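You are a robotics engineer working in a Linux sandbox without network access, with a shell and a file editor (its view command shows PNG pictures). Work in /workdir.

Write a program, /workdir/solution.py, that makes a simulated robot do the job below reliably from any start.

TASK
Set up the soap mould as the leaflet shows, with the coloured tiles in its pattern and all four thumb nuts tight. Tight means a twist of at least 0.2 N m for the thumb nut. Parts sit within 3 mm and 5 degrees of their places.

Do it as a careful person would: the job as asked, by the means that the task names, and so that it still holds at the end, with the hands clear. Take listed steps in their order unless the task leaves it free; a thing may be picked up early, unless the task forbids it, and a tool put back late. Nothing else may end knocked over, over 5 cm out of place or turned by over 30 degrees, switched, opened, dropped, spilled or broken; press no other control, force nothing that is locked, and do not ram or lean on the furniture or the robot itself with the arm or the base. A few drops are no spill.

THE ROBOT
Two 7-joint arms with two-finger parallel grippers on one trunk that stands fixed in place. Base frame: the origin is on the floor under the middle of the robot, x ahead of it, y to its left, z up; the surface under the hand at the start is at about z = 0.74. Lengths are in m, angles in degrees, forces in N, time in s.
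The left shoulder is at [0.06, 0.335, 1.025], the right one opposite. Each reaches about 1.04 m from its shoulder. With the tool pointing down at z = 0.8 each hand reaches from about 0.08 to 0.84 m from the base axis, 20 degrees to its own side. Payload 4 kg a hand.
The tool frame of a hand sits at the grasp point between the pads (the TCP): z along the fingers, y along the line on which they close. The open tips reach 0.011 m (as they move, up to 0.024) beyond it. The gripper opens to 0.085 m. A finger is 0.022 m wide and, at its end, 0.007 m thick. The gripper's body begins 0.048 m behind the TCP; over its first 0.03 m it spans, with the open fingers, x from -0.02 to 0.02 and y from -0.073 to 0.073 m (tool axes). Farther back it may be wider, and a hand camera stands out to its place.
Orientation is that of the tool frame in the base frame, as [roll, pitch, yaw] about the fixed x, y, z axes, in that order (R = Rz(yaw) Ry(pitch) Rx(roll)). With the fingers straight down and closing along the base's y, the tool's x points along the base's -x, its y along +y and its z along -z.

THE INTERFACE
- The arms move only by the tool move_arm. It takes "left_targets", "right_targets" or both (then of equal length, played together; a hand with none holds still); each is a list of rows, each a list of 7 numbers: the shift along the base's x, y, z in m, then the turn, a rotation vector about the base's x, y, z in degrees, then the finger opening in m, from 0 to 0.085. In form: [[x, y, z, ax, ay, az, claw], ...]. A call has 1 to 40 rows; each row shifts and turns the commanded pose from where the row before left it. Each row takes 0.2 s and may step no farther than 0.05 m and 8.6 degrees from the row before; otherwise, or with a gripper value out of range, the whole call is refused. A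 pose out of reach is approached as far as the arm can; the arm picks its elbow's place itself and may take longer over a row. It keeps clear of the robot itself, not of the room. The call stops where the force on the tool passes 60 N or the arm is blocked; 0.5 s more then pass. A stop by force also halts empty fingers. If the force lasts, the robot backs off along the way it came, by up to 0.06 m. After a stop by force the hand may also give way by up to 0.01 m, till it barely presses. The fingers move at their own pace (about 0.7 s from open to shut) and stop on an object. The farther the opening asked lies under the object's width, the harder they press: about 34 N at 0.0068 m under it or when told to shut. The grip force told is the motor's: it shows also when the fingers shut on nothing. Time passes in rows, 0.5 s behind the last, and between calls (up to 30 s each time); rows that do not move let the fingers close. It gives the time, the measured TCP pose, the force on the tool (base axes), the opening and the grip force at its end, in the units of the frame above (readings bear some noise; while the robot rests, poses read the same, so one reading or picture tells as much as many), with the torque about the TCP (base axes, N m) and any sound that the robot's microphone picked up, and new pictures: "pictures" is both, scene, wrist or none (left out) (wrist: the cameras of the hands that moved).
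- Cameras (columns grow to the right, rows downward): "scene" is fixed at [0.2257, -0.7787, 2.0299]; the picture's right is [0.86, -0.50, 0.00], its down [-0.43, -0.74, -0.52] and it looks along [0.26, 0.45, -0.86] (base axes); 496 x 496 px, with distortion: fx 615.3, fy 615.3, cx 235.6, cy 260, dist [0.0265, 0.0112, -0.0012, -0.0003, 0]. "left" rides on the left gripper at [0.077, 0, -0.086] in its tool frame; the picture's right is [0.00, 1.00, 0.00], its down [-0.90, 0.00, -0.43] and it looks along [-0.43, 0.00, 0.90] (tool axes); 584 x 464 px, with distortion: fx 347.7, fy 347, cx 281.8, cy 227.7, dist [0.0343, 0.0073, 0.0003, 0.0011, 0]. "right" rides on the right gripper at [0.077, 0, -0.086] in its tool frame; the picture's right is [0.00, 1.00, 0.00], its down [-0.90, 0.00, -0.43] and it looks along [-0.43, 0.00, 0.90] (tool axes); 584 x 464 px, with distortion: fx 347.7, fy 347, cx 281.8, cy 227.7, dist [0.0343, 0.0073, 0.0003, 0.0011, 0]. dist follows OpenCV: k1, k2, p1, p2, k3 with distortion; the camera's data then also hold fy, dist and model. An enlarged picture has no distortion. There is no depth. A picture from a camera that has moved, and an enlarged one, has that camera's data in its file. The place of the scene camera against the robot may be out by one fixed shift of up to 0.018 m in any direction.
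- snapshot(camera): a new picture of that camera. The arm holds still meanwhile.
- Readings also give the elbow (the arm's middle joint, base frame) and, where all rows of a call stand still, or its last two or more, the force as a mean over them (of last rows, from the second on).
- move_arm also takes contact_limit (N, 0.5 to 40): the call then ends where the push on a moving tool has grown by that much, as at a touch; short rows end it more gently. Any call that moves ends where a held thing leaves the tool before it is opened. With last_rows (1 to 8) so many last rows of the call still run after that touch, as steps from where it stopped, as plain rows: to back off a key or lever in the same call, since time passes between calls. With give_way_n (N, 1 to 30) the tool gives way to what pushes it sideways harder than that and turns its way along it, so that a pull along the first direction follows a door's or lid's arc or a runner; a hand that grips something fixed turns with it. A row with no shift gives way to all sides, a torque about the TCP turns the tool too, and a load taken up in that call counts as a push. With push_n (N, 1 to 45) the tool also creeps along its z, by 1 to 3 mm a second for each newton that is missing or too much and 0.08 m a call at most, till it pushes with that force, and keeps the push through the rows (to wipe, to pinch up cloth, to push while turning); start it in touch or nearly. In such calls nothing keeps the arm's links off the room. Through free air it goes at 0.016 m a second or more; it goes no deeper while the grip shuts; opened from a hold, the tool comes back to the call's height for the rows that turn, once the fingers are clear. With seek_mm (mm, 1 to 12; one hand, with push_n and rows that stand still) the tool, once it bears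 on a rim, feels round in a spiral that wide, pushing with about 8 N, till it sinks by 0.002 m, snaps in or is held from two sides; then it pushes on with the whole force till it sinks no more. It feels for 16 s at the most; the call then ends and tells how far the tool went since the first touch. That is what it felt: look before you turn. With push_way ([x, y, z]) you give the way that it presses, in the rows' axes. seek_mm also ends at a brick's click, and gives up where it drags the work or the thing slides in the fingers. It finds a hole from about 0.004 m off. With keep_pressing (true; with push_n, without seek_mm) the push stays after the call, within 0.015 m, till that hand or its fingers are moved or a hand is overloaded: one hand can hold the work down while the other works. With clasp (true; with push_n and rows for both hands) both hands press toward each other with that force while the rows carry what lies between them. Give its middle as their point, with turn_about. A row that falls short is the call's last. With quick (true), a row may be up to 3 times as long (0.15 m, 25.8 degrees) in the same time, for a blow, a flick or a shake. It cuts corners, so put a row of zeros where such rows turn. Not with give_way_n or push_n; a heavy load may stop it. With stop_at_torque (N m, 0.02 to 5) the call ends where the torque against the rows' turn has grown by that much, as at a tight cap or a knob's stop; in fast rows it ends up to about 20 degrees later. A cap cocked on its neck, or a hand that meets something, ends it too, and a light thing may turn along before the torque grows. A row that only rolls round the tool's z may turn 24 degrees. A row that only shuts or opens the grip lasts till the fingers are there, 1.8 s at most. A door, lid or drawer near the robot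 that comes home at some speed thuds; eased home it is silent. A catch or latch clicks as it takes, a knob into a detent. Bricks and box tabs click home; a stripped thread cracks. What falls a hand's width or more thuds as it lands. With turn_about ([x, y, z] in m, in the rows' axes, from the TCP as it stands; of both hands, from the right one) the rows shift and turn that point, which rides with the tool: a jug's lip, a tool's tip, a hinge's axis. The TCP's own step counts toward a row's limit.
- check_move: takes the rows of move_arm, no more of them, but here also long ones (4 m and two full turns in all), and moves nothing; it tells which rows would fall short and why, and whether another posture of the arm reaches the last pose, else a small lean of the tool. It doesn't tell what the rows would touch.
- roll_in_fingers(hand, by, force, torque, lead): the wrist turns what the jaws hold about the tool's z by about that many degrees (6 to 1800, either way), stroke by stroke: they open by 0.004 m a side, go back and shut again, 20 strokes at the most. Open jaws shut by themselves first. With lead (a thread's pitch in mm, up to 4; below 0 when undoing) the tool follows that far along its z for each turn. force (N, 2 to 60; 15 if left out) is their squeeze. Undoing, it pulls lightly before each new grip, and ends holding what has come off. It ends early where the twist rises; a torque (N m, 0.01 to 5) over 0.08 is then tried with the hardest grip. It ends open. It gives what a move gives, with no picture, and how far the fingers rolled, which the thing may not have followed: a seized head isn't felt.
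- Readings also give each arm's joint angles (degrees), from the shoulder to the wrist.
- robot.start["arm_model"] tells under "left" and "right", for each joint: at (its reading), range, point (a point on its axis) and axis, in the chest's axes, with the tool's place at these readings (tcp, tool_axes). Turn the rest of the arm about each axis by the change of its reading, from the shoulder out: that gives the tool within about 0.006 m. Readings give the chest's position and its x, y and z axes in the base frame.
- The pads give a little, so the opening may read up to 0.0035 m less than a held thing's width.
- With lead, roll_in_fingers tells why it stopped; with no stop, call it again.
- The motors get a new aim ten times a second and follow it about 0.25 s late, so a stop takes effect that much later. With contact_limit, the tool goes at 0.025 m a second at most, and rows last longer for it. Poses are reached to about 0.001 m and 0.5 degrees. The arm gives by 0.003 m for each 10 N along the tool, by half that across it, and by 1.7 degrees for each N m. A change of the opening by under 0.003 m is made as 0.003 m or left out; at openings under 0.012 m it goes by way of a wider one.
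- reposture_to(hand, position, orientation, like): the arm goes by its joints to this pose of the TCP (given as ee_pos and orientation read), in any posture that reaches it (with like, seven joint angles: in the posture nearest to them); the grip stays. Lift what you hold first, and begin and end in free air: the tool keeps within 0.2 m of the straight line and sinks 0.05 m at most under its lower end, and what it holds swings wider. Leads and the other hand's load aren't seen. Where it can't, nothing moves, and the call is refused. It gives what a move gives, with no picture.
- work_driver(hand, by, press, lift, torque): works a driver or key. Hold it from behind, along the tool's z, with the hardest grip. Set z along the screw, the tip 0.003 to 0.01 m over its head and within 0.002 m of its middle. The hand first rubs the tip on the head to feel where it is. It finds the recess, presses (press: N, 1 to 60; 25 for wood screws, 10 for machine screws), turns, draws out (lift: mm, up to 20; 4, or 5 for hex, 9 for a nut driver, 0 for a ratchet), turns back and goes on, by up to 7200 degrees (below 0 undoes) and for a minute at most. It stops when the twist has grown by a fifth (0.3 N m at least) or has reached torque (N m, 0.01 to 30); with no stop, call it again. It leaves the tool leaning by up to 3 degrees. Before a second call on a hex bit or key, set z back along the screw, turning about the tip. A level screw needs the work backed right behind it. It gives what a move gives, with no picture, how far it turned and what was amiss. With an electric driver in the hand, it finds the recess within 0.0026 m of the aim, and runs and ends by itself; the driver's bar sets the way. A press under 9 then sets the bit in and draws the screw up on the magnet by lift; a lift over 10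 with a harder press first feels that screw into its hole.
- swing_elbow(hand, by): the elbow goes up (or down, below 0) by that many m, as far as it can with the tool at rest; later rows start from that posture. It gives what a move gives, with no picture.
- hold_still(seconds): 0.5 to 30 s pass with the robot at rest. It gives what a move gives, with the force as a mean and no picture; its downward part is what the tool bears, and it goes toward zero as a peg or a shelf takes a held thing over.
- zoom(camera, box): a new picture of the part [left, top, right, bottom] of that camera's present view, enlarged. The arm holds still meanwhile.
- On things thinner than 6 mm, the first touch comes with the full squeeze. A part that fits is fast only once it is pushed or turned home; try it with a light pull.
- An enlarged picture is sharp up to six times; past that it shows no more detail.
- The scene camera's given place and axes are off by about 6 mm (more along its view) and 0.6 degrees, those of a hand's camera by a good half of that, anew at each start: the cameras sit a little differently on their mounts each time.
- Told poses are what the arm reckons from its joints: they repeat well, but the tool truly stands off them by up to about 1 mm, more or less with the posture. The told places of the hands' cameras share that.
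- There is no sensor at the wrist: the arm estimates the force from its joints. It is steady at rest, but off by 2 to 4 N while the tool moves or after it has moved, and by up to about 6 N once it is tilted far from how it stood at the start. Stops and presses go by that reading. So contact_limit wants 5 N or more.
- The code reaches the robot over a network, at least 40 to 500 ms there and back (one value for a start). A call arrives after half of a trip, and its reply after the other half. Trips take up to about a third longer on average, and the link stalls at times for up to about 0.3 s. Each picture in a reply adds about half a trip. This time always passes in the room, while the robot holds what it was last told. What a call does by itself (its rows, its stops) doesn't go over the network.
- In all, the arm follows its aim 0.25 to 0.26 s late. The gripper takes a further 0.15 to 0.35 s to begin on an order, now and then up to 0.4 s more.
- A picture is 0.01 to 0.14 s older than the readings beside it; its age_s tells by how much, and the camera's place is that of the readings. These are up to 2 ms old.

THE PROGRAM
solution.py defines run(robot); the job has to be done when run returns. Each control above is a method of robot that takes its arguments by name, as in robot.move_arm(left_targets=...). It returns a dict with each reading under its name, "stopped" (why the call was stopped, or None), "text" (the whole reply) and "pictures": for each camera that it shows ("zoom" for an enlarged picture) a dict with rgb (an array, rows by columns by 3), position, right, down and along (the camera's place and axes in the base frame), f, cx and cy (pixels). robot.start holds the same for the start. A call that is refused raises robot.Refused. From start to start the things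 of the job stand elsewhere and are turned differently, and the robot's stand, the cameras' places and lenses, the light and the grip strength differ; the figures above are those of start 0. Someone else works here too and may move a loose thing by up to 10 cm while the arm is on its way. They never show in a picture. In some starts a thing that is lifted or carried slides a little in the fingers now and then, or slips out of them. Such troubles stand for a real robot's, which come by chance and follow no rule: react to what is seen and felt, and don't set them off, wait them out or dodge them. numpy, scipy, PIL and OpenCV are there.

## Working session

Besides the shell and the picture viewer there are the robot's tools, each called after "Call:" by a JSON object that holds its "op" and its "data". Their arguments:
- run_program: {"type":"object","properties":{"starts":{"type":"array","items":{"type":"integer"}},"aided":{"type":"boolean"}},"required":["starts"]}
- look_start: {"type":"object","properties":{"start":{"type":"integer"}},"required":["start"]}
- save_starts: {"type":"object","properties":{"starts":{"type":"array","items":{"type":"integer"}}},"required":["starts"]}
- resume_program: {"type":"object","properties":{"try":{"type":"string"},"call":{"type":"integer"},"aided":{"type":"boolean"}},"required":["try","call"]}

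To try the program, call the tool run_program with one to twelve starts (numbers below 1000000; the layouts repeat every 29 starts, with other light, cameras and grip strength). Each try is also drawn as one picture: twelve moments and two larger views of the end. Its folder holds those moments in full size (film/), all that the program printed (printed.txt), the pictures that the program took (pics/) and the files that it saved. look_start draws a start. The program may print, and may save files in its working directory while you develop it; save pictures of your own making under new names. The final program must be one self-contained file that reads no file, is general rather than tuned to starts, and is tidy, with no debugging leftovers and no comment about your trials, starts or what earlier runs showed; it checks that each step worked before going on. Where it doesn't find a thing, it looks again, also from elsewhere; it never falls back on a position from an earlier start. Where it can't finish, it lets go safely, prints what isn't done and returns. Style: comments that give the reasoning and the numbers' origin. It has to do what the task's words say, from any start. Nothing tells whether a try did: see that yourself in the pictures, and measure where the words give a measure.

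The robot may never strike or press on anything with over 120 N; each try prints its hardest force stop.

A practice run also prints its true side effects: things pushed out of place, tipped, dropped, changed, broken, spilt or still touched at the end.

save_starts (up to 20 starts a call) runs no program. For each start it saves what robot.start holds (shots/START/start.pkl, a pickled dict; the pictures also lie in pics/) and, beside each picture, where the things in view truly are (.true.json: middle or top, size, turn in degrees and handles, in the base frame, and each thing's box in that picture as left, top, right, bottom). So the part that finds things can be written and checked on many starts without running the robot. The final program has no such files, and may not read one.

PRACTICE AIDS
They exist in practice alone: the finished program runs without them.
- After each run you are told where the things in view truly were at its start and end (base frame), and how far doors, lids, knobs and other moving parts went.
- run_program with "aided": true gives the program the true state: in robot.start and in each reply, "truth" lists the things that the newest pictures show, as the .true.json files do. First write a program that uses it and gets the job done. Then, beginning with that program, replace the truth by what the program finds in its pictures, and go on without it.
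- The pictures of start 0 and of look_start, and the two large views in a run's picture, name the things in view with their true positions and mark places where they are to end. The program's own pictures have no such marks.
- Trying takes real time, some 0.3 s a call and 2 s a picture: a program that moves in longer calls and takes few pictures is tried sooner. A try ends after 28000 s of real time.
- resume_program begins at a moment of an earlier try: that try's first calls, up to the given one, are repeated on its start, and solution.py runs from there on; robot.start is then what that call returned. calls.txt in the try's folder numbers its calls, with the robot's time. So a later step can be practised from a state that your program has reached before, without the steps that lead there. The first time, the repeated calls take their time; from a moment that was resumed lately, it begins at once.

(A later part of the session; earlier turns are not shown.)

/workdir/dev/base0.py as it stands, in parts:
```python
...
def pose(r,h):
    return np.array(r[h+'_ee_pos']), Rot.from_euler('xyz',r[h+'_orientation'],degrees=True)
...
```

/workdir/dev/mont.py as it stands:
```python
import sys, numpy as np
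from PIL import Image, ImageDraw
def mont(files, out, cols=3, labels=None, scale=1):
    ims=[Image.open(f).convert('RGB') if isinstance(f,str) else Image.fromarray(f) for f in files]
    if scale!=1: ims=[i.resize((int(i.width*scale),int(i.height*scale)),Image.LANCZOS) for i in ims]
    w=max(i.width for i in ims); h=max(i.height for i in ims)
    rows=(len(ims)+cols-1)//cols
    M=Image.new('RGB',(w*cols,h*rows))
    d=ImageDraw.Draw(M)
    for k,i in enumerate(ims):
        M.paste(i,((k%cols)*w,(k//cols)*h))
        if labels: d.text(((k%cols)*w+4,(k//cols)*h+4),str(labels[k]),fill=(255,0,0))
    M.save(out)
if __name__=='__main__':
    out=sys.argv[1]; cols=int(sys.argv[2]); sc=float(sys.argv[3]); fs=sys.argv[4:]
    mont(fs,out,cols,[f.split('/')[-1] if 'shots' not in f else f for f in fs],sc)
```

Call:
{"op": "run_program", "data": {"starts": [0]}}

```text
start 0: the program ran to its end; ended at 109 s after 70 calls; force stops 0; side effects: none; picture: runs/006_start0/film.png
truly, at the start (base frame, m): soap mould base middle [0.583, -0.012, 0.772], turned 167.0 degrees; mould tile middle [0.497, -0.527, 0.749], turned 55.0 degrees; mould tile middle [0.671, -0.603, 0.749], turned -153.0 degrees; mould tile middle [0.742, -0.368, 0.749], turned -177.0 degrees; mould tile middle [0.656, -0.463, 0.749], turned -55.0 degrees; mould tile middle [0.594, -0.214, 0.749], turned -95.0 degrees; mould tile middle [0.84, -0.412, 0.749], turned -33.0 degrees; mould tile middle [0.809, -0.142, 0.749], turned 132.0 degrees; mould tile middle [0.716, -0.186, 0.749], turned 157.0 degrees; grooved side middle [0.539, 0.249, 0.76], turned -102.0 degrees; grooved side middle [0.447, 0.309, 0.76], turned -102.0 degrees; end board middle [0.773, 0.401, 0.76],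 turned 45.0 degrees; end board middle [0.628, 0.467, 0.76], turned -97.0 degrees; short divider middle [0.704, 0.25, 0.768], turned 0.0 degrees; short divider middle [0.704, 0.208, 0.768], turned 0.0 degrees; short divider middle [0.704, 0.166, 0.768], turned 0.0 degrees
truly, at the end (base frame, m): soap mould base middle [0.583, -0.012, 0.772], turned 167.0 degrees; mould tile middle [0.497, -0.527, 0.749], turned 55.0 degrees; mould tile middle [0.671, -0.603, 0.749], turned -153.0 degrees; mould tile middle [0.742, -0.368, 0.749], turned -177.0 degrees; mould tile middle [0.656, -0.463, 0.749], turned -55.0 degrees; mould tile middle [0.84, -0.412, 0.749], turned -33.0 degrees; mould tile middle [0.809, -0.142, 0.749], turned 132.0 degrees; grooved side middle [0.539, 0.249, 0.76], turned -102.0 degrees; grooved side middle [0.447, 0.309, 0.76], turned -102.0 degrees; end board middle [0.773, 0.401, 0.76], turned 45.0 degrees; end board middle [0.628, 0.467, 0.76], turned -97.0 degrees; short divider middle [0.704, 0.25, 0.768], turned 0.0 degrees; short divider middle [0.704, 0.208, 0.768], turned 0.0 degrees; short divider middle [0.704, 0.166, 0.768], turned 0.0 degrees; long divider middle [0.608, 0.25, 0.768], turned -90.0 degrees; thumb nut middle [0.879, -0.515, 0.747], turned -150.0 degrees
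.9, 49.9] [-1.2, -0.1, 1.8] 0.0851 0.1 None [-5.2, 73.0, -32.1, 20.4, 33.9, 93.2, 44.5]
right 46.4 [0.6821, -0.5914, 0.8433] [-179.8, 4.9, 49.9] [-1.3, -0.1, 0.3] 0.0851 0.1 None [-29.3, 66.6, -33.0, 37.1, 34.5, 84.2, 59.3]
right 51.1 [0.6778, -0.6204, 0.8435] [-180.0, 5.0, -69.9] [0.5, 0.2, 1.3] 0.0851 0.0 None [-31.3, 69.1, -22.1, 27.7, 16.9, 88.3, -48.5]
right 54.8 [0.4964, -0.3074, 0.8433] [-180.0, 5.0, -69.9] [2.1, -0.8, 0.4] 0.0851 0.0 None [-17.4, 35.7, -25.1, 102.7, 13.2, 46.4, -82.9]
right 59.6 [0.5013, -0.2783, 0.8431] [-179.9, 4.9, 49.8] [-0.3, -0.4, 0.1] 0.0851 0.1 None [-22.8, 46.9, -52.8, 98.3, 43.7, 62.5, 3.6]
right 62.9 [0.4505, -0.4509, 1.0501] [-179.9, 4.9, 49.8] [0.0, 0.6, 0.1] 0.0851 0.0 None [-56.4, 29.4, -67.8, 85.9, 30.2, 86.9, 37.4]
left 66.1 [0.5087, 0.2498, 0.8992] [180.0, 0.0, 180.0] [-0.2, -1.1, -0.5] 0.0851 0.1 None [-20.8, 38.2, -49.4, 96.2, 32.5, 60.9, 141.1]
left 69.8 [0.5237, 0.2232, 0.8998] [-179.9, -0.1, -120.0] [0.5, -0.2, 0.1] 0.0851 0.1 None [-8.1, 35.3, -33.1, 92.5, 21.5, 58.6, 88.6]
left 74.6 [0.5691, 0.2439, 0.8998] [179.9, 0.0, -10.0] [0.3, 0.1, 0.1] 0.0851 0.1 None [7.2, 35.7, -3.7, 84.6, 2.4, 59.8, -1.4]
left 79.1 [0.5437, 0.2787, 0.8996] [179.8, 0.2, 79.9] [2.0, -0.7, -0.5] 0.0851 0.0 None [18.4, 32.6, 19.7, 91.9, -12.7, 57.5, -74.7]
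left 82.0 [0.6844, 0.2797, 0.8994] [-179.9, 0.0, 79.9] [0.6, 0.7, -0.4] 0.0851 0.0 None [12.3, 50.9, 19.1, 55.7, -15.1, 75.7, -76.1]
left 86.4 [0.7098, 0.245, 0.8988] [-179.8, 0.2, -9.8] [0.4, 0.4, -0.3] 0.0851 0.0 None [7.6, 55.5, 0.5, 44.6, -0.2, 80.1, 2.5]
left 90.9 [0.6748, 0.2204, 0.8998] [-180.0, -0.1, -100.1] [0.4, 0.0, -0.1] 0.0851 0.1 None [2.4, 51.5, -18.6, 55.3, 14.8, 75.2, 82.0]
left 94.5 [0.6519, 0.2401, 0.8993] [-179.8, 0.2, -159.9] [1.6, -0.6, -1.1] 0.0851 0.1 None [-5.9, 50.0, -32.2, 63.5, 25.3, 72.7, 135.8]
left 98.0 [0.4493, 0.3003, 1.0999] [-179.8, 0.1, -89.8] [1.7, -1.0, -0.1] 0.0851 0.0 None [-13.7, 11.8, -22.8, 84.2, 4.7, 84.6, 80.7]
left 99.8 [0.4503, 0.3003, 1.0999] [-179.9, 0.1, -90.0] [1.4, -0.5, -0.1] 0.0851 0.0 None [-13.6, 12.0, -22.8, 84.0, 4.8, 84.9, 80.8]
left 102.7 [0.4502, 0.3003, 1.0999] [-179.9, 0.1, -90.0] [1.4, -0.5, -0.2] 0.0403 0.2 None [-13.7, 12.0, -22.8, 84.0, 4.8, 84.9, 80.8]
left 105.5 [0.4503, 0.3003, 1.0999] [-179.9, 0.1, -90.0] [1.4, -0.6, -0.2] 0.0205 0.1 None [-13.6, 12.0, -22.8, 84.0, 4.8, 84.9, 80.8]
left 108.1 [0.4502, 0.3003, 1.0999] [-179.9, 0.1, -90.0] [1.4, -0.6, -0.1] 0.0 24.6 None [-13.7, 12.0, -22.8, 84.0, 4.8, 84.9, 80.8]
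```

```bash
cd /workdir; d=$(ls -d runs/* | tail -1); echo $d; python3 dev/mont.py dev/v/a.png 4 0.85 $d/{br0,brz2,pink0,yellow0,green0,blue0,nut0,sidez0,rackz0,rackz1,fing20,fing0}.png
```

```text
runs/006_start0
```

View /workdir/dev/v/a.png

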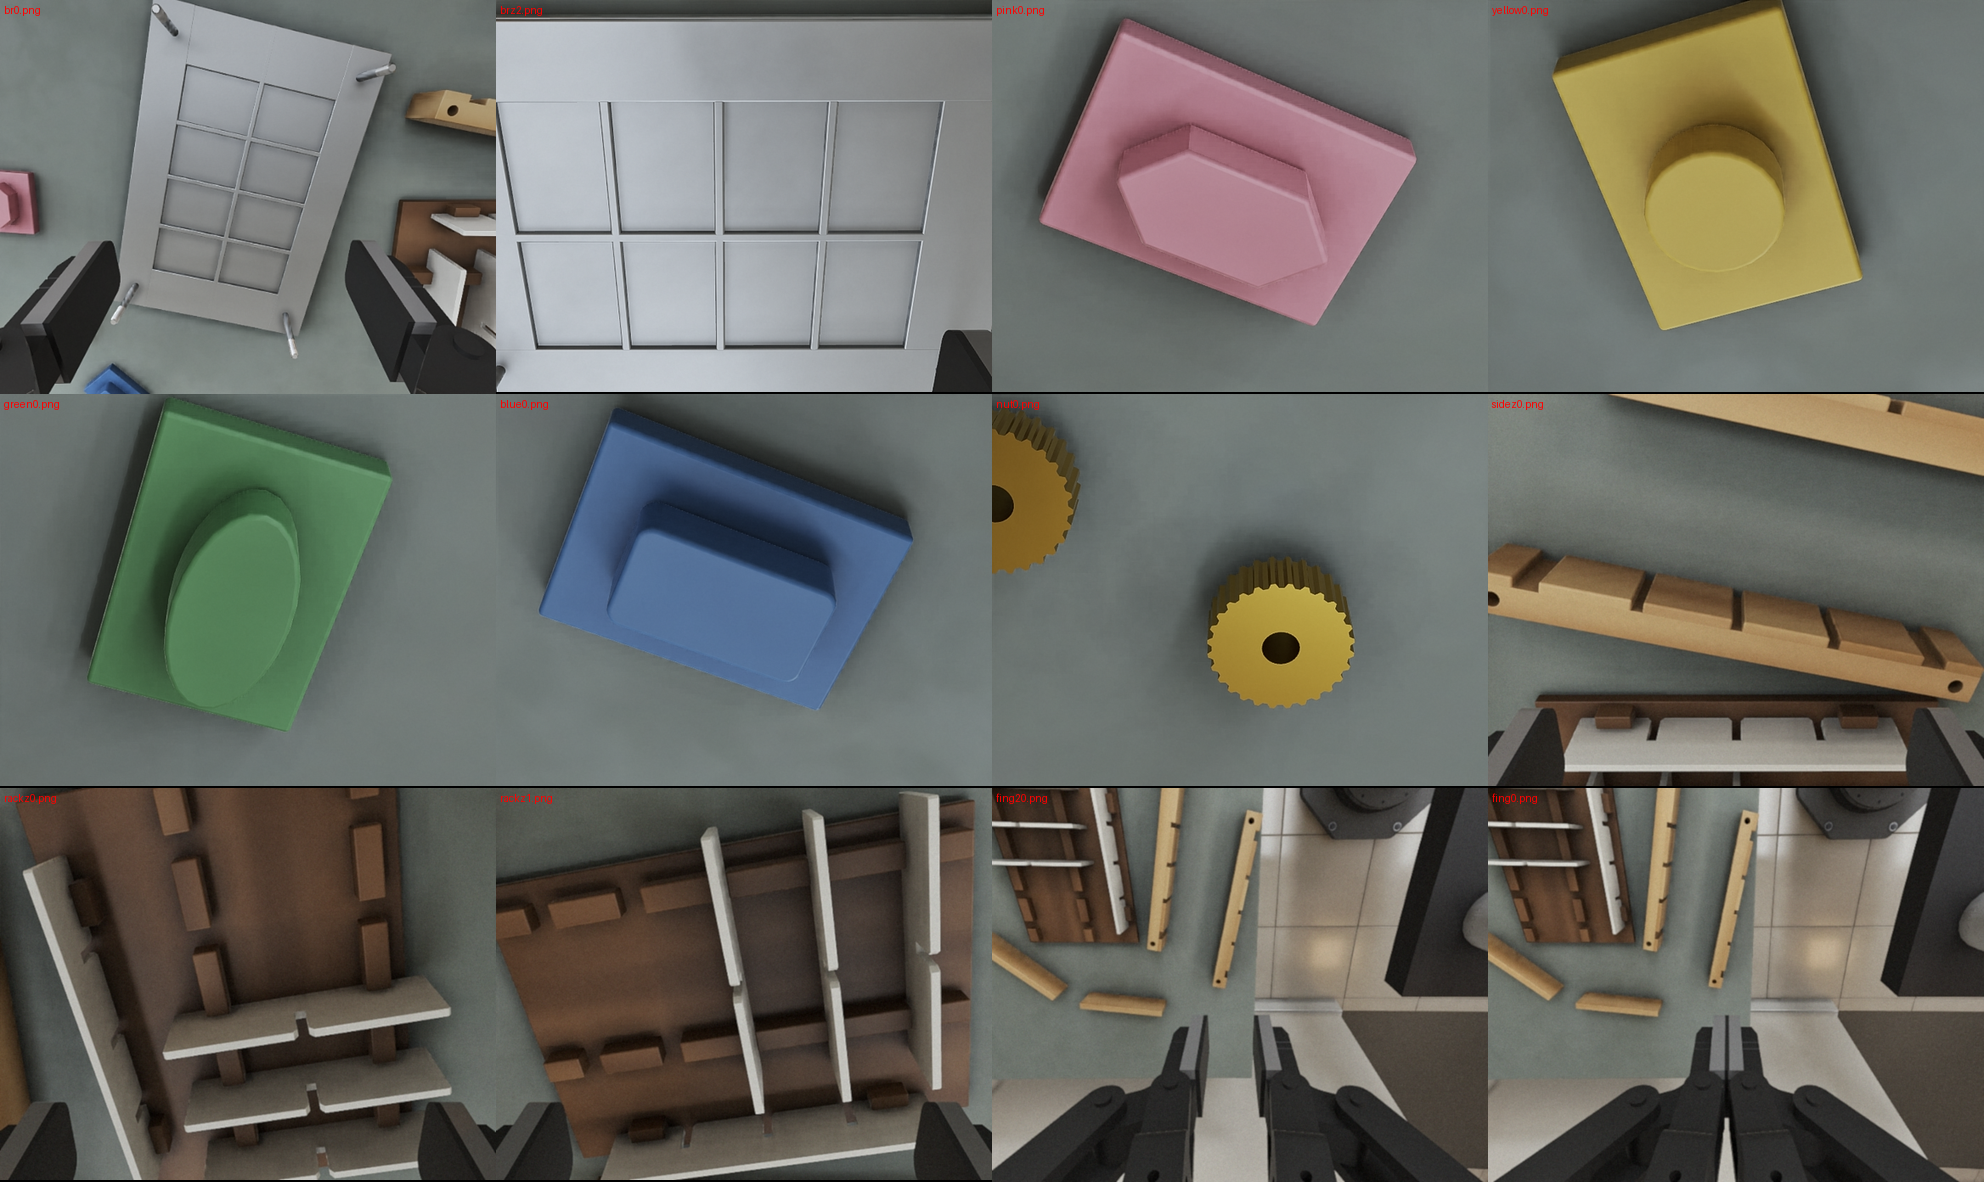

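```bash
cd /workdir; python3 - <<'E'
import pickle,numpy as np,sys
sys.path.insert(0,'dev')
from scipy.spatial.transform import Rotation as Rot
from mont import mont
crops=[]
for s in range(12):
    d=pickle.load(open(f'shots/{s}/start.pkl','rb'))
    o=[]
    for h in('left','right'):
        p=d['pictures'][h]; R=Rot.from_euler('xyz',d[h+'_orientation'],degrees=True)
        o+= [np.round(R.inv().apply(p['position']-d[h+'_ee_pos'])*1000,1), np.round(R.inv().apply(p['along']),3), np.round(R.inv().apply(p['right']),3)]
        if s<8: crops.append(p['rgb'][260:400,40:200])
    print(s,*o,p['f'],p['cx'],p['cy'],p['dist'][:2],d['pictures']['scene']['f'])
mont(crops,'dev/v/a.png',8,scale=1.5)
E
```

```text
0 [ 74.4  -0.7 -86.6] [-0.431  0.001  0.902] [ 0.001  1.    -0.001] [ 77.4   0.3 -86.4] [-0.431  0.     0.903] [0.001 1.    0.   ] 347.7 281.8 227.7 [0.0343 0.0073] 615.3
1 [ 74.7  -0.9 -86.7] [-0.431 -0.001  0.902] [-0.001  1.     0.001] [ 77.4   0.2 -86.3] [-0.431 -0.001  0.902] [-0.001  1.     0.001] 347.7 281.8 227.7 [0.0343 0.0073] 414.3
2 [ 74.7  -0.8 -86.8] [-0.43   0.001  0.903] [0.001 1.    0.   ] [ 77.6   0.3 -86.3] [-0.43   0.001  0.903] [ 0.     1.    -0.001] 347.7 281.8 227.7 [0.0343 0.0073] 642.0
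3 [ 74.7  -1.  -86.8] [-0.429 -0.001  0.903] [0.001 1.    0.001] [ 77.3   0.3 -86.4] [-0.43   0.     0.903] [0.001 1.    0.   ] 347.7 281.8 227.7 [0.0343 0.0073] 516.7
4 [ 74.7  -0.8 -86.5] [-0.43  -0.     0.903] [-0.002  1.    -0.001] [ 77.6   0.6 -86.2] [-0.43  -0.001  0.903] [-0.002  1.     0.   ] 347.7 281.8 227.7 [0.0343 0.0073] 689.6
5 [ 74.5  -0.9 -87. ] [-0.43   0.001  0.903] [-0.001  1.    -0.002] [ 77.6   0.2 -86.2] [-0.43   0.001  0.903] [-0.001  1.    -0.002] 347.7 281.8 227.7 [0.0343 0.0073] 508.9
6 [ 74.6  -0.8 -86.8] [-0.431 -0.002  0.903] [0.    1.    0.002] [ 77.4   0.5 -86.3] [-0.43  -0.001  0.903] [-0.001  1.     0.   ] 347.7 281.8 227.7 [0.0343 0.0073] 527.0
7 [ 74.9  -0.9 -86.7] [-0.431 -0.001  0.903] [-0.     1.     0.001] [ 77.5   0.1 -86.2] [-0.43  -0.     0.903] [-0.  1.  0.] 347.7 281.8 227.7 [0.0343 0.0073] 647.7
8 [ 74.8  -0.8 -86.4] [-0.431  0.001  0.902] [0.002 1.    0.   ] [ 77.8   0.4 -86.1] [-0.431  0.     0.902] [ 0.  1. -0.] 347.7 281.8 227.7 [0.0343 0.0073] 520.8
9 [ 74.7  -0.5 -86.8] [-0.43   0.     0.903] [0.001 1.    0.   ] [ 77.6   0.5 -86.2] [-0.431 -0.     0.903] [0.001 1.    0.001] 347.7 281.8 227.7 [0.0343 0.0073] 689.6
10 [ 74.7  -0.9 -86.7] [-0.43  -0.002  0.902] [-0.001  1.     0.001] [ 77.6   0.5 -86.1] [-0.43  -0.002  0.903] [-0.001  1.     0.001] 347.7 281.8 227.7 [0.0343 0.0073] 490.6
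11 [ 74.5  -0.5 -86.8] [-0.43   0.     0.903] [-0.001  1.    -0.001] [ 77.3   0.1 -86.3] [-0.429  0.     0.903] [-0.001  1.    -0.001] 347.7 281.8 227.7 [0.0343 0.0073] 649.3
```

View /workdir/dev/v/a.png

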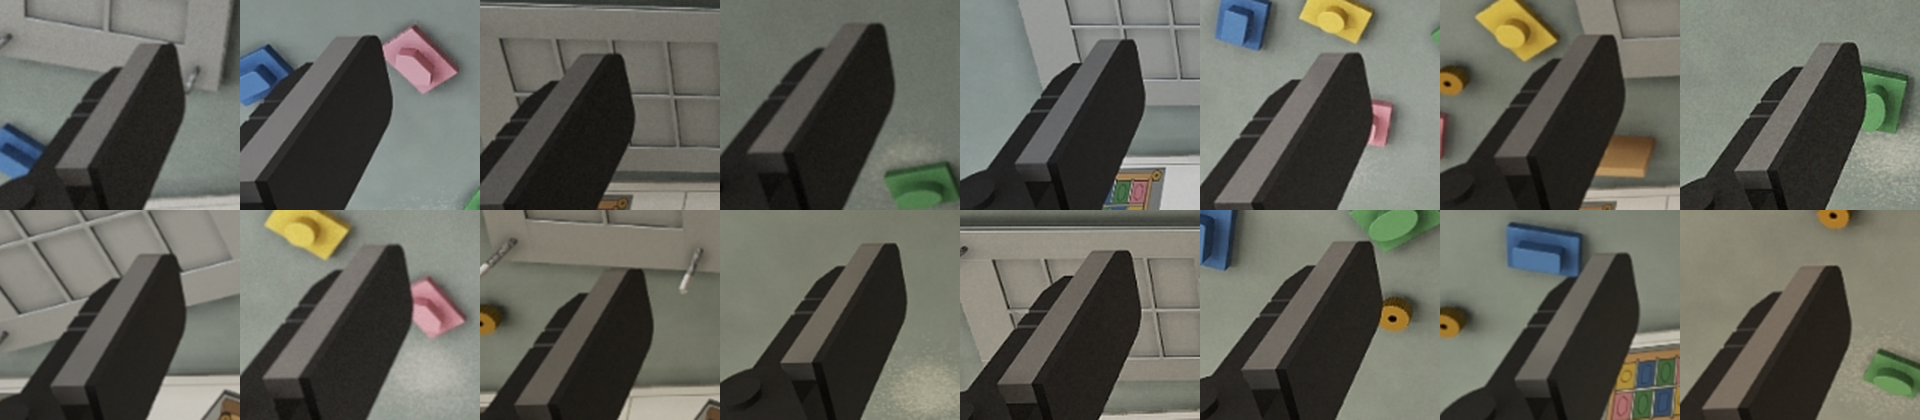

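```bash
cd /workdir; mkdir -p src; cat > src/00_head.py <<'E'
import itertools

import cv2
import numpy as np
from scipy import ndimage
from scipy.optimize import least_squares
from scipy.spatial.transform import Rotation

MM = 0.001
UP = np.array([0.0, 0.0, 1.0])
HANDS = ("left", "right")


# ------------------------------------------------------------------ frames

def frame(pos=(0, 0, 0), rot=None):
    """A rigid pose as a 4 x 4 matrix."""
    T = np.eye(4)
    T[:3, 3] = pos
    if rot is not None:
        T[:3, :3] = rot
    return T


def turn(axis, degrees):
    """Rotation matrix about a named axis or a unit vector."""
    if isinstance(axis, str):
        axis = np.eye(3)["xyz".index(axis)]
    return Rotation.from_rotvec(np.asarray(axis) * np.radians(degrees)).as_matrix()


def flat(x, y, z, yaw):
    """Pose of a thing that stands upright."""
    return frame((x, y, z), turn("z", yaw))


def nudge(d):
    """Pose from a shift (m) and a rotation vector (rad)."""
    return frame(d[:3], Rotation.from_rotvec(d[3:]).as_matrix())


def gap(A, B):
    """The nudge that leads from A to B, in the axes of A."""
    D = inv(A) @ B
    return np.r_[D[:3, 3], Rotation.from_matrix(D[:3, :3]).as_rotvec()]


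def inv(T):
    return frame(-T[:3, :3].T @ T[:3, 3], T[:3, :3].T)


def put(T, points):
    return np.asarray(points, float) @ T[:3, :3].T + T[:3, 3]


def shifted(T, d):
    return frame(T[:3, 3] + d, T[:3, :3])


def heading(T):
    return np.degrees(np.arctan2(T[1, 0], T[0, 0]))


def wrap(degrees, period=360.0):
    return (degrees + period / 2) % period - period / 2


def unit(v):
    return v / np.maximum(np.linalg.norm(v, axis=-1, keepdims=True), 1e-12)


def norm(v):
    return float(np.linalg.norm(v))


def spread(mm, degrees):
    """Six tolerances of a pose, in m and rad, from mm and degrees."""
    return np.r_[np.broadcast_to(mm, 3) * MM, np.radians(np.broadcast_to(degrees, 3))]
E
cat > src/10_view.py <<'E'


# ---------------------------------------------------------------- pictures

class View:
    """One picture with the pose (x right, y down, z along) and lens of its camera."""

    def __init__(self, picture, fix=np.eye(4), hand=None):
        axes = np.c_[picture["right"], picture["down"], picture["along"]]
        self.told = frame(picture["position"], Rotation.from_matrix(axes).as_matrix())
        self.pose = self.told @ fix
        self.hand = hand
        self.rgb = np.asarray(picture["rgb"], np.float32)
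        self.size = np.array(self.rgb.shape[1::-1])
        self.f = np.array([picture["f"], picture.get("fy", picture["f"])])
        self.c = np.array([picture["cx"], picture["cy"]])
        self.dist = np.asarray(picture.get("dist", np.zeros(5)), float)
        self.fingers = []          # boxes of the hand that hide a part of the picture
        # Edges are found in log colour, so that shade and sunlight count alike.
        self.log = cv2.GaussianBlur(np.log(self.rgb + 25.0), (0, 0), 0.7)

    @property
    def eye(self):
        return self.pose[:3, 3]

    def bend(self, xy):
        k1, k2, p1, p2, k3 = self.dist
        x, y = xy[..., 0], xy[..., 1]
        r2 = np.minimum(x * x + y * y, 4.0)
        k = 1 + r2 * (k1 + r2 * (k2 + r2 * k3))
        return np.stack([x * k + 2 * p1 * x * y + p2 * (r2 + 2 * x * x),
                         y * k + p1 * (r2 + 2 * y * y) + 2 * p2 * x * y], -1)

    def pixels(self, points, pose=None):
        q = put(inv(self.pose if pose is None else pose), points)
        return self.bend(q[..., :2] / np.maximum(q[..., 2:], 1e-3)) * self.f + self.c

    def rays(self, pixels):
        want = (np.asarray(pixels, float) - self.c) / self.f
        xy = want.copy()
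        for _ in range(5):
            xy += want - self.bend(xy)
        return unit(np.concatenate([xy, np.ones_like(xy[..., :1])], -1)) @ self.pose[:3, :3].T

    def on_level(self, pixels, z):
        d = self.rays(pixels)
        return self.eye + d * ((z - self.eye[2]) / np.minimum(d[..., 2:], -1e-3))

    def inside(self, pixels, margin=0):
        return ((pixels >= margin) & (pixels <= self.size - 1 - margin)).all(-1)

    def sees(self, points, boxes=(), margin=0):
        """Which points lie in the picture with no box (pose, half size) in front."""
        points = np.asarray(points, float)
        ok = self.inside(self.pixels(points), margin)
        for T, half in [*boxes, *self.fingers]:
            back = inv(T)
            o = put(back, self.eye)
            d = put(back, points) - o
            d = np.where(np.abs(d) < 1e-9, 1e-9, d)
            a, b = (-half - o) / d, (half - o) / d
            enter, leave = np.minimum(a, b).max(-1), np.maximum(a, b).min(-1)
            ok &= ~((enter < leave) & (enter < 1) & (leave > 0))
        return ok


def sample(image, pixels):
    """Bilinear lookup of an image at an array (..., 2) of pixels."""
    flat_ = np.asarray(pixels, np.float32).reshape(-1, 2)
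    n, width = len(flat_), 1024
    grid = np.zeros((-(-max(n, 1) // width) * width, 2), np.float32)
    grid[:n] = flat_
    out = cv2.remap(image, grid.reshape(-1, width, 2), None, cv2.INTER_LINEAR,
                    borderMode=cv2.BORDER_REPLICATE)
    return out.reshape(-1, *image.shape[2:])[:n].reshape(*np.shape(pixels)[:-1], *image.shape[2:])


# ------------------------------------------------------- edge models and fit

class Shape:
    """A part as points on its edges, with the boxes that hide what lies behind it."""

    def __init__(self, step):
        self.step = step
        self.points, self.tangents, self.faces = np.zeros((0, 3)), np.zeros((0, 3)), np.zeros((0, 3))
        self.boxes, self.posts = [], []

    def add(self, points, tangents, faces=(0, 0, 0)):
        """faces: the normal of a wall that has to face the camera for the point to show."""
        self.points = np.r_[self.points, points]
        self.tangents = np.r_[self.tangents, np.broadcast_to(tangents, points.shape)]
        self.faces = np.r_[self.faces, np.broadcast_to(faces, points.shape)]

    def line(self, a, b, face=(0, 0, 0), step=None):
        a, b = np.array(a, float), np.array(b, float)
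        n = max(1, round(norm(b - a) / (step or self.step)))
        self.add(a + (b - a) * ((np.arange(n) + 0.5) / n)[:, None], unit(b - a), face)

    def loop(self, corners, z, step=None):
        for a, b in zip(corners, np.roll(corners, -1, 0)):
            self.line((*a, z), (*b, z), step=step)

    def ring(self, x, y, z, rx, ry=None, n=24, wall=False):
        a = (np.arange(n) + 0.5) * 2 * np.pi / n
        c, s, ry = np.cos(a), np.sin(a), ry or rx
        self.add(np.c_[x + rx * c, y + ry * s, z + 0 * a], unit(np.c_[-rx * s, ry * c, 0 * a]),
                 unit(np.c_[ry * c, rx * s, 0 * a]) * wall)

    def solid(self, low, high):
        """An occluder, 0.3 mm undersize so that it does not hide its own outline."""
        low, high = np.array(low, float), np.array(high, float)
        self.boxes.append((frame((low + high) / 2), (high - low) / 2 - 0.3 * MM))

    def post(self, x, y, z0, z1, radius):
        """An upright cylinder: its outline depends on where it is seen from."""
        self.posts.append((x, y, z0, z1, radius))

    def boxes_at(self, T):
        return [(T @ B, half) for B, half in self.boxes]

    def shown(self, view, T, others=(), margin=3):
        """The edge points (own frame) and their tangents that a view shows."""
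        eye = put(inv(T), view.eye)
        keep = ((eye - self.points) * self.faces).sum(1) >= 0
        P, D = [self.points[keep]], [self.tangents[keep]]
        for x, y, z0, z1, radius in self.posts:
            side = unit(np.array([eye[1] - y, x - eye[0], 0.0])) * radius
            z = np.arange(z0 + self.step / 4, z1, self.step / 2)
            for s in (side, -side):
                P.append(np.c_[x + s[0] + 0 * z, y + s[1] + 0 * z, z])
                D.append(np.tile(UP, (len(z), 1)))
        P, D = np.concatenate(P), np.concatenate(D)
        # An edge that points at the camera has no direction in the picture.
        ok = np.abs((unit(P - eye) * D).sum(1)) < 0.97
        ok &= view.sees(put(T, P), [*self.boxes_at(T), *others], margin)
        return P[ok], D[ok]


def rectangle(hx, hy, x=0.0, y=0.0):
    return np.array([(x - hx, y - hy), (x + hx, y - hy), (x + hx, y + hy), (x - hx, y + hy)])


class Probe:
    """Edge strength across the expected edges of a shape in one view.

    strength[i, k] belongs to point i, (k - half) half-pixels along its normal."""

    def __init__(self, view, shape, T, others, reach):
        self.view, self.half = view, int(2 * reach)
        self.P, D = shape.shown(view, T, others)
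        self.at = view.pixels(put(T, self.P))
        along = unit(view.pixels(put(T, self.P + 1e-4 * D)) - self.at)
        self.normal = np.c_[-along[:, 1], along[:, 0]]
        t = np.arange(-self.half - 1, self.half + 2) / 2
        grid = (self.at[:, None, None] + self.normal[:, None, None] * t[:, None, None]
                + along[:, None, None] * np.array([-2.0, -1, 0, 1, 2])[:, None])
        profile = sample(view.log, grid).mean(2)
        self.strength = np.linalg.norm(profile[:, 2:] - profile[:, :-2], axis=-1)
        self.strength *= view.inside(grid[:, 1:-1, 2], 1)

    def offsets(self, T, camera=None):
        """How far (px) the points move across their edges when the part stands at T."""
        return ((self.view.pixels(put(T, self.P), camera) - self.at) * self.normal).sum(1)

    def slopes(self, T):
        here = self.offsets(T)
        return np.stack([self.offsets(T @ nudge(d)) - here for d in np.eye(6) * 1e-5], 1) / 1e-5

    def peaks(self, expected, window):
        """Place (px) and weight of the best edge within a window of the expected places."""
        s = self.strength
        t = (np.arange(1, s.shape[1] - 1) - self.half) / 2
        low, mid, high = s[:, :-2], s[:, 1:-1], s[:, 2:]
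        worth = (np.sqrt(mid) * ((mid >= low) & (mid > high))
                 * np.exp(-0.5 * ((t - expected[:, None]) / window) ** 2))
        i, k = np.arange(len(s)), worth.argmax(1)
        a, b, c = low[i, k], mid[i, k], high[i, k]
        place = t[k] + 0.25 * (a - c) / np.minimum(a - 2 * b + c, -1e-9)
        # Grain gives slopes up to about 0.012 per pixel; clear edges give 0.06 and more.
        return place, np.clip((b - 0.012) / 0.05, 0, 1) * (worth[i, k] > 0)


def fit(views, shape, T, doubt, others=(), search=True):
    """Pose of a shape near T whose edges match the views best.

    doubt: how far each of the six pose values (own axes) may be off; 0 holds it fixed.
    Returns the pose, the share of its shown edge points that lie on an edge of the
    picture, and the count of those points."""
    start, free = T, np.flatnonzero(doubt > 0)
    size = np.abs(shape.points).max()
    per_metre = [v.f[0] / max(norm(T[:3, 3] - v.eye), 0.08) for v in views]
    if search:
        # Neighbouring edges look alike, so all are matched at once: random poses within
        # the doubt, drawn ever closer round the best ones, on ever less blurred profiles.
        slack = norm(doubt[:3]) + doubt[3:].max() * size
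        probes = [Probe(v, shape, T, others, min(1.3 * slack * k + 3, 70))
                  for v, k in zip(views, per_metre)]
        probes = [p for p in probes if len(p.P)]
        if not probes:
            return T, 0.0, 0
        slopes = [p.slopes(T)[:, free] * doubt[free] for p in probes]
        rng = np.random.default_rng(0)
        tries = rng.uniform(-1, 1, (1500, len(free)))
        for width in (0.16, 0.08, 0.04, 0.02):
            score = np.zeros(len(tries))
            for p, J in zip(probes, slopes):
                blur = max(1.0, 0.8 * width * np.sqrt((J ** 2).sum(1).mean()))
                s = ndimage.gaussian_filter1d(np.sqrt(np.minimum(p.strength, 0.15)), blur, axis=1)
                s -= np.median(s, 1, keepdims=True)
                s[:, [0, -1]] = 0
                k = np.clip(np.rint(2 * tries @ J.T).astype(int) + p.half, 0, 2 * p.half)
                score += s[np.arange(len(s)), k].sum(1)
            best = tries[np.argsort(-score)[:25]]
            tries = np.r_[best, np.clip(np.repeat(best, 20, 0)
                                        + rng.normal(0, width * 0.7, (500, len(free))), -1.2, 1.2)]
        d = np.zeros(6)
        d[free] = best[0] * doubt[free]
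        T = T @ nudge(d)
    for windows in ((3.0, 2.0, 1.5), (1.5, 1.0, 1.0)):
        probes = [p for p in (Probe(v, shape, T, others, 8) for v in views) if len(p.P)]
        if not probes:
            return T, 0.0, 0
        J = np.concatenate([p.slopes(T) for p in probes])[:, free] * doubt[free]
        for window in windows:
            now = [p.offsets(T) for p in probes]
            found = [p.peaks(e, window) for p, e in zip(probes, now)]
            miss = np.concatenate([f[0] - e for f, e in zip(found, now)])
            clear = np.concatenate([f[1] for f in found])
            # Errors of neighbouring points go together: they count as 2 px each.
            w = clear / (1 + (miss / window) ** 2) ** 2 / 2.0 ** 2
            off = gap(start, T)[free] / doubt[free]
            d = np.zeros(6)
            d[free] = doubt[free] * np.linalg.solve((J.T * w) @ J + np.eye(len(free)),
                                                    (J.T * w) @ miss - off)
            T = T @ nudge(d)
    return T, float(np.mean((np.abs(miss) < 1.5) & (clear > 0.15))), len(miss)
E
cat > dev/lib.py <<'E'
import glob,pickle,sys,os
for _f in sorted(glob.glob('/workdir/src/[0-8]*.py')): exec(compile(open(_f).read(),_f,'exec'))
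sys.path.insert(0,'/workdir/dev')
from mont import mont
def load(f,fix=np.eye(4)):
    p=pickle.load(open(f,'rb')); v=View(p,fix,p.get('hand')); v.r=p.get('r'); return v
def draw(v,items,sc=2,others=(),img=None):
    im=cv2.resize(v.rgb.astype(np.uint8),None,fx=sc,fy=sc,interpolation=cv2.INTER_CUBIC) if img is None else img
    for sh,T in items:
        P,D=sh.shown(v,T,others)
        for u in v.pixels(put(T,P)):
            cv2.circle(im,(int(round(((u[0]+.5)*sc-.5)*16)),int(round(((u[1]+.5)*sc-.5)*16))),14,(255,0,0),-1,cv2.LINE_AA,4)
    return im
def bundle(obs,make,x0,sig,iters=(4,3,2,1.5,1,1),verbose=True,names=None):
    """obs: list of views; make(x)-> list per view of (shape,T,camera pose). shape point count must be constant in x"""
    x=np.array(x0,float); sig=np.array(sig,float)
    for win in iters:
        cur=make(x); data=[]
        for v,(sh,T,cam) in zip(obs,cur):
            v.pose=cam; pr=Probe(v,sh,T,(),10)
            idx=[np.argmin(np.abs(sh.points-p).sum(1)) for p in pr.P]
            ok=np.array([np.abs(sh.points[i]-p).sum()<1e-9 for i,p in zip(idx,pr.P)])
            pl,w=pr.peaks(np.zeros(len(pr.P)),win); data.append((pr,np.array(idx),pl,w*ok))
        def res(y,raw=False):
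            out=[]
            for v,(sh,T,cam),(pr,idx,pl,w) in zip(obs,make(y*sig+x0),data):
                e=((v.pixels(put(T,sh.points[idx]),cam)-pr.at)*pr.normal).sum(1)-pl
                out.append(e*np.sqrt(w) if not raw else e[w>0.3])
            return out if raw else np.concatenate(out+[y*0.5])
        s=least_squares(res,(x-x0)/sig,loss='cauchy',f_scale=win*0.6,diff_step=None,max_nfev=8)
        x=s.x*sig+x0
    if verbose: print('med|res|',[round(float(np.median(np.abs(e))),2) for e in res(s.x,True)])
    for v,(sh,T,cam) in zip(obs,make(x)): v.pose=cam
    return x
E
cat > dev/t_base.py <<'E'
from lib import *
d='/workdir/runs/006_start0/'
vs=[load(d+f'br{i}.pkl') for i in range(5)]+[load(d+f'brz{i}.pkl') for i in range(5)]
def seg(s,a,b,n,face=(0,0,0)):
    a,b=np.array(a,float),np.array(b,float); s.add(a+(b-a)*((np.arange(n)+.5)/n)[:,None],unit(b-a),face)
def lp(s,c,z,n):
    for a,b in zip(c,np.roll(c,-1,0)): seg(s,(*a,z),(*b,z),n)
def base(h,dep,px,py,qx,qy,sx,sy,sh,L=.132,W=.092):
    s=Shape(0.006)
    lp(s,rectangle(L,W),h,30)
    for i in range(4):
        for j in range(2):
            lp(s,rectangle(px/2,py/2,(i-1.5)*qx,(j-.5)*qy),h,7)
            c=rectangle(px/2,py/2,(i-1.5)*qx,(j-.5)*qy)
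            for a,b in zip(c,np.roll(c,-1,0)):
                t=unit(b-a); seg(s,(*a,h-dep),(*b,h-dep),7,(-t[1],t[0],0))
    for a in(-1,1):
        for b in (-1,1): s.ring(a*sx,b*sy,sh,0.002,n=8)
    return s
b0=base(.012,.003,.042,.058,.046,.062,.112,.072,.065)
for v in vs[:5]:
    T,q,n=fit([v],b0,flat(.583,-.012,.74,167),spread([6,6,4],[0,0,1.5])); print(T[:3,3].round(4),heading(T).round(2),q,n)
    v.T=T
mont([draw(vs[i],[(b0,vs[i].T)],1.6) for i in (0,2)],'/workdir/dev/v/a.png',2)
E
cd dev; python3 t_base.py
```

```text
[ 0.5777 -0.0144  0.7482] 167.14 0.9198473282442748 524
[ 0.5774 -0.0105  0.7485] 166.94 0.8461538461538461 520
[ 0.5812 -0.0055  0.7486] 167.22 0.8665338645418327 502
[ 0.5849 -0.0084  0.7488] 167.19 0.8188976377952756 508
[ 0.5855 -0.0144  0.7487] 167.18 0.8415094339622642 530
```

View /workdir/dev/v/a.png

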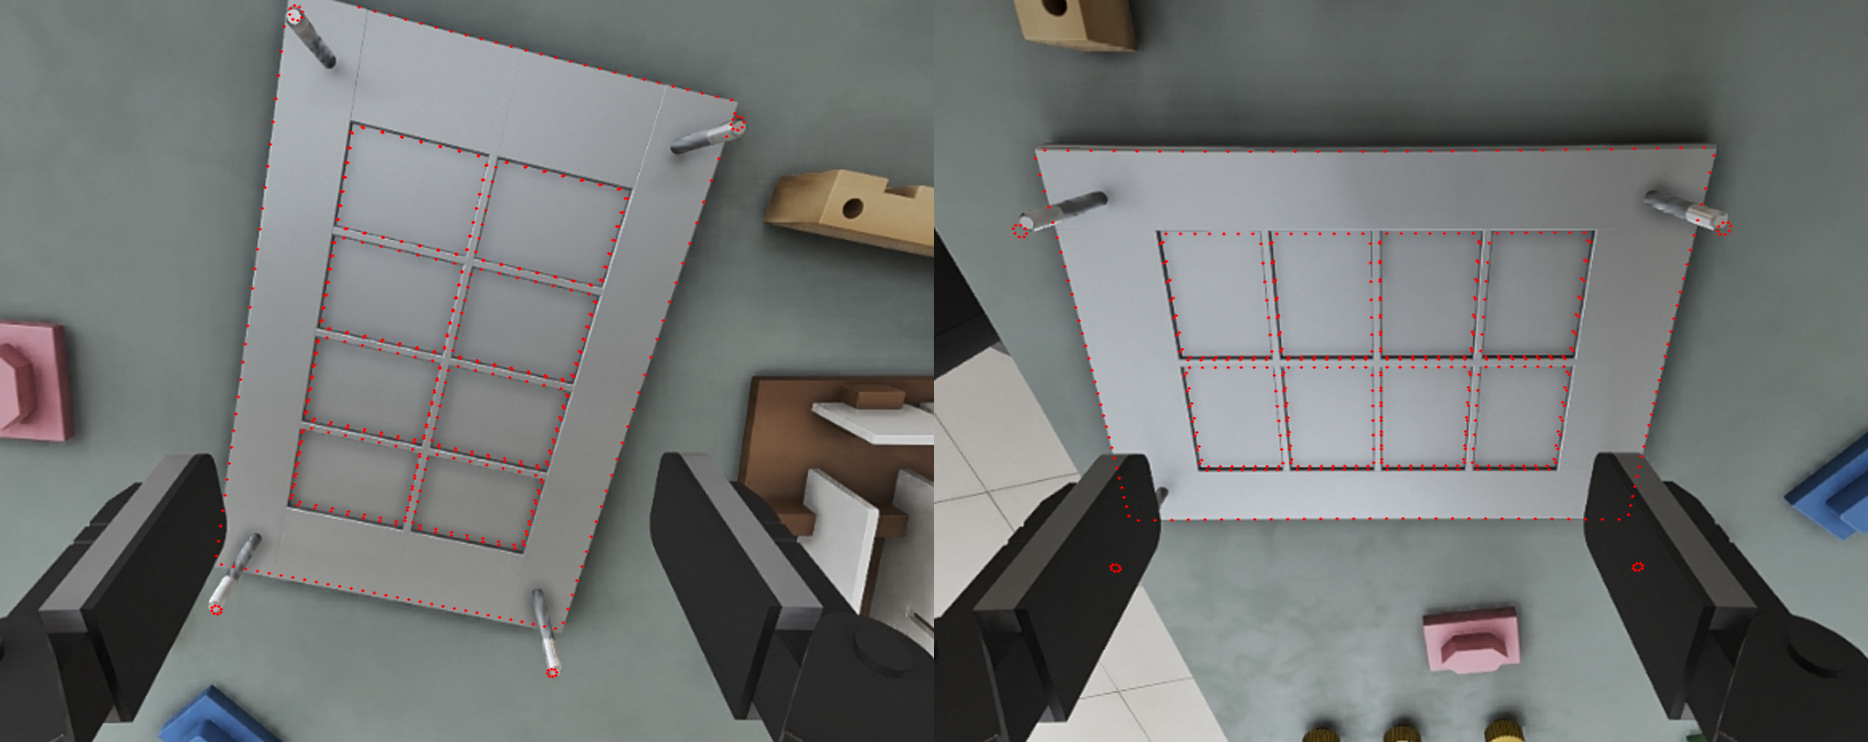

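```bash
cd /workdir/dev; cat > geo.py <<'E'
from lib import *
np.set_printoptions(suppress=True,linewidth=200)
def seg(s,a,b,n,face=(0,0,0)):
    a,b=np.array(a,float),np.array(b,float); s.add(a+(b-a)*((np.arange(n)+.5)/n)[:,None],unit(b-a),face)
def lp(s,c,z,n,wall=0):
    for a,b in zip(c,np.roll(c,-1,0)):
        t=unit(b-a); seg(s,(*a,z),(*b,z),n,np.array((t[1],-t[0],0))*wall)
d='/workdir/runs/006_start0/'
E
cat > t_base.py <<'E'
from geo import *
vs=[load(d+f'br{i}.pkl') for i in range(5)]+[load(d+f'brz{i}.pkl') for i in range(5)]
def base(h,dep,px,py,qx,qy,sx,sy,sh,L=.132,W=.092):
    s=Shape(0.006)
    lp(s,rectangle(L,W),h,30)
    for i in range(4):
        for j in range(2):
            c=rectangle(px/2,py/2,(i-1.5)*qx,(j-.5)*qy)
            lp(s,c,h,7); lp(s,c,h-dep,7,-1)
    for a in(-1,1):
        for b in (-1,1):
            s.ring(a*sx,b*sy,h,0.003,n=12,wall=True)
    return s
g0=[.012,.003,.042,.058,.046,.062,.112,.072,.065]
b0=base(*g0)
Ts=[fit([v],b0,flat(.583,-.012,.74,167),spread([6,6,4],[0,0,1.5]))[0] for v in vs[:5]]
Ts=[fit([vs[i],vs[i+5]],b0,Ts[i],spread(3,1),search=False)[0] for i in range(5)]
# hand-eye from per-view poses
def r(x):
    fx=nudge(x[:6]); T=flat(*x[6:10])
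    return np.concatenate([gap(inv(vs[i].told@fx)@T, inv(vs[i].told)@Ts[i])*[1,1,1,.1,.1,.1] for i in range(5)]+[x[:6]*0.02])*1000
s=least_squares(r,np.r_[np.zeros(6),.583,-.012,.745,167]); print(s.x.round(4), r(s.x).round(2))
x0=np.r_[s.x,g0,np.zeros(30)]
sig=np.r_[spread(4,.5),.01,.01,.01,2,1e-6,[.002]*8,np.tile(spread(.4,.08),5)]
def make(x):
    sh=base(*x[10:19]); T=flat(*x[6:10])
    return [(sh,T,v.told@nudge(x[:6])@nudge(x[19+6*(i%5):25+6*(i%5)])) for i,v in enumerate(vs)]
x=bundle(vs,make,x0,sig)
print('fix',x[:3]*1000,np.degrees(x[3:6]));print('pose',x[6:10]);print('geo',(x[10:19]*1000).round(2));print((x[19:].reshape(5,6)*[1e3,1e3,1e3,57,57,57]).round(2))
np.save('fix_r0.npy',x[:6])
m=make(x)
mont([draw(vs[i],[m[i][:2]],1.6) for i in (0,7)],'/workdir/dev/v/a.png',2)
E
time python3 t_base.py
```

```text
[  0.002    0.0035   0.0095   0.0043   0.0025   0.0018   0.5826  -0.0117   0.7421 167.0684] [-0.18 -0.14 -0.6  -0.01  0.58 -0.12  0.33  0.16 -0.01 -0.98  0.58  0.09 -0.08 -0.1  -0.05  0.72  0.34  0.13 -0.11  0.15  0.25 -1.71  0.2   0.06  0.05 -0.08  0.41  0.17 -0.09 -0.17  0.04  0.07  0.19
  0.09  0.05  0.04]
med|res| [0.31, 0.36, 0.3, 0.29, 0.28, 0.28, 0.33, 0.28, 0.32, 0.34]
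fix [ 2.86337388  3.35798824 10.25117598] [ 0.13220734 -0.19381222  0.86705898]
pose [  0.5820366   -0.01256159   0.74025379 166.20480669]
geo [ 12.     3.31  43.34  59.23  46.4   62.68 111.56  73.51  65.  ]
[[-0.09  0.67 -0.25  0.38 -0.01 -0.03]
 [ 0.21 -0.08  0.06 -0.02 -0.07 -0.  ]
 [-0.07 -0.1   0.22 -0.02  0.   -0.04]
 [-1.16  0.16 -0.11 -0.04  0.5   0.09]
 [ 0.18 -0.26  0.07  0.12  0.31  0.03]]
real	0m8.356s
user	0m12.318s
sys	0m0.124s
```

```bash
cd /workdir/dev; cat >> t_base.py <<'E'
print('--- again')
x0=x.copy(); x0[19:]=0; x0[:10]=s.x; 
def make2(x):
    sh=base(*x[10:19]); T=flat(*x[6:10])
    return [(sh,T,v.told@nudge(x[:6])@nudge(x[19+6*(i%5):25+6*(i%5)])) for i,v in enumerate(vs)]
sig[19:]=np.tile(spread(.15,.02),5)
x=bundle(vs,make2,x0,sig,iters=(6,4,3,2,1.5,1,1,1))
print('fix',x[:3]*1000,np.degrees(x[3:6]));print('pose',x[6:10]);print('geo',(x[10:19]*1000).round(2));print((x[19:].reshape(5,6)*[1e3,1e3,1e3,57,57,57]).round(2))
m=make(x)
mont([draw(vs[i],[m[i][:2]],1.65) for i in (5,8)],'/workdir/dev/v/a.png',2)
E
time python3 t_base.py | tail -12
```

```text
 [-1.16  0.16 -0.11 -0.04  0.5   0.09]
 [ 0.18 -0.26  0.07  0.12  0.31  0.03]]
--- again
med|res| [0.22, 0.25, 0.28, 0.16, 0.2, 0.17, 0.1, 0.11, 0.18, 0.14]
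fix [2.60878046 3.65888869 8.71627856] [0.13133089 0.01046289 0.51247398]
pose [  0.58278026  -0.01245448   0.74172007 166.57928929]
geo [ 12.     0.05  43.35  59.11  46.43  62.65 111.58  73.5   65.  ]
[[ 0.04  1.21 -0.09  0.32 -0.16 -0.01]
 [-0.03  0.06  0.16 -0.01 -0.01  0.  ]
 [-0.   -0.01  0.19 -0.   -0.    0.02]
 [-0.25 -0.07 -0.05  0.1   0.17  0.01]
 [ 0.09 -0.01 -0.08  0.22  0.01 -0.02]]
real	0m20.144s
user	0m30.126s
sys	0m0.096s
```

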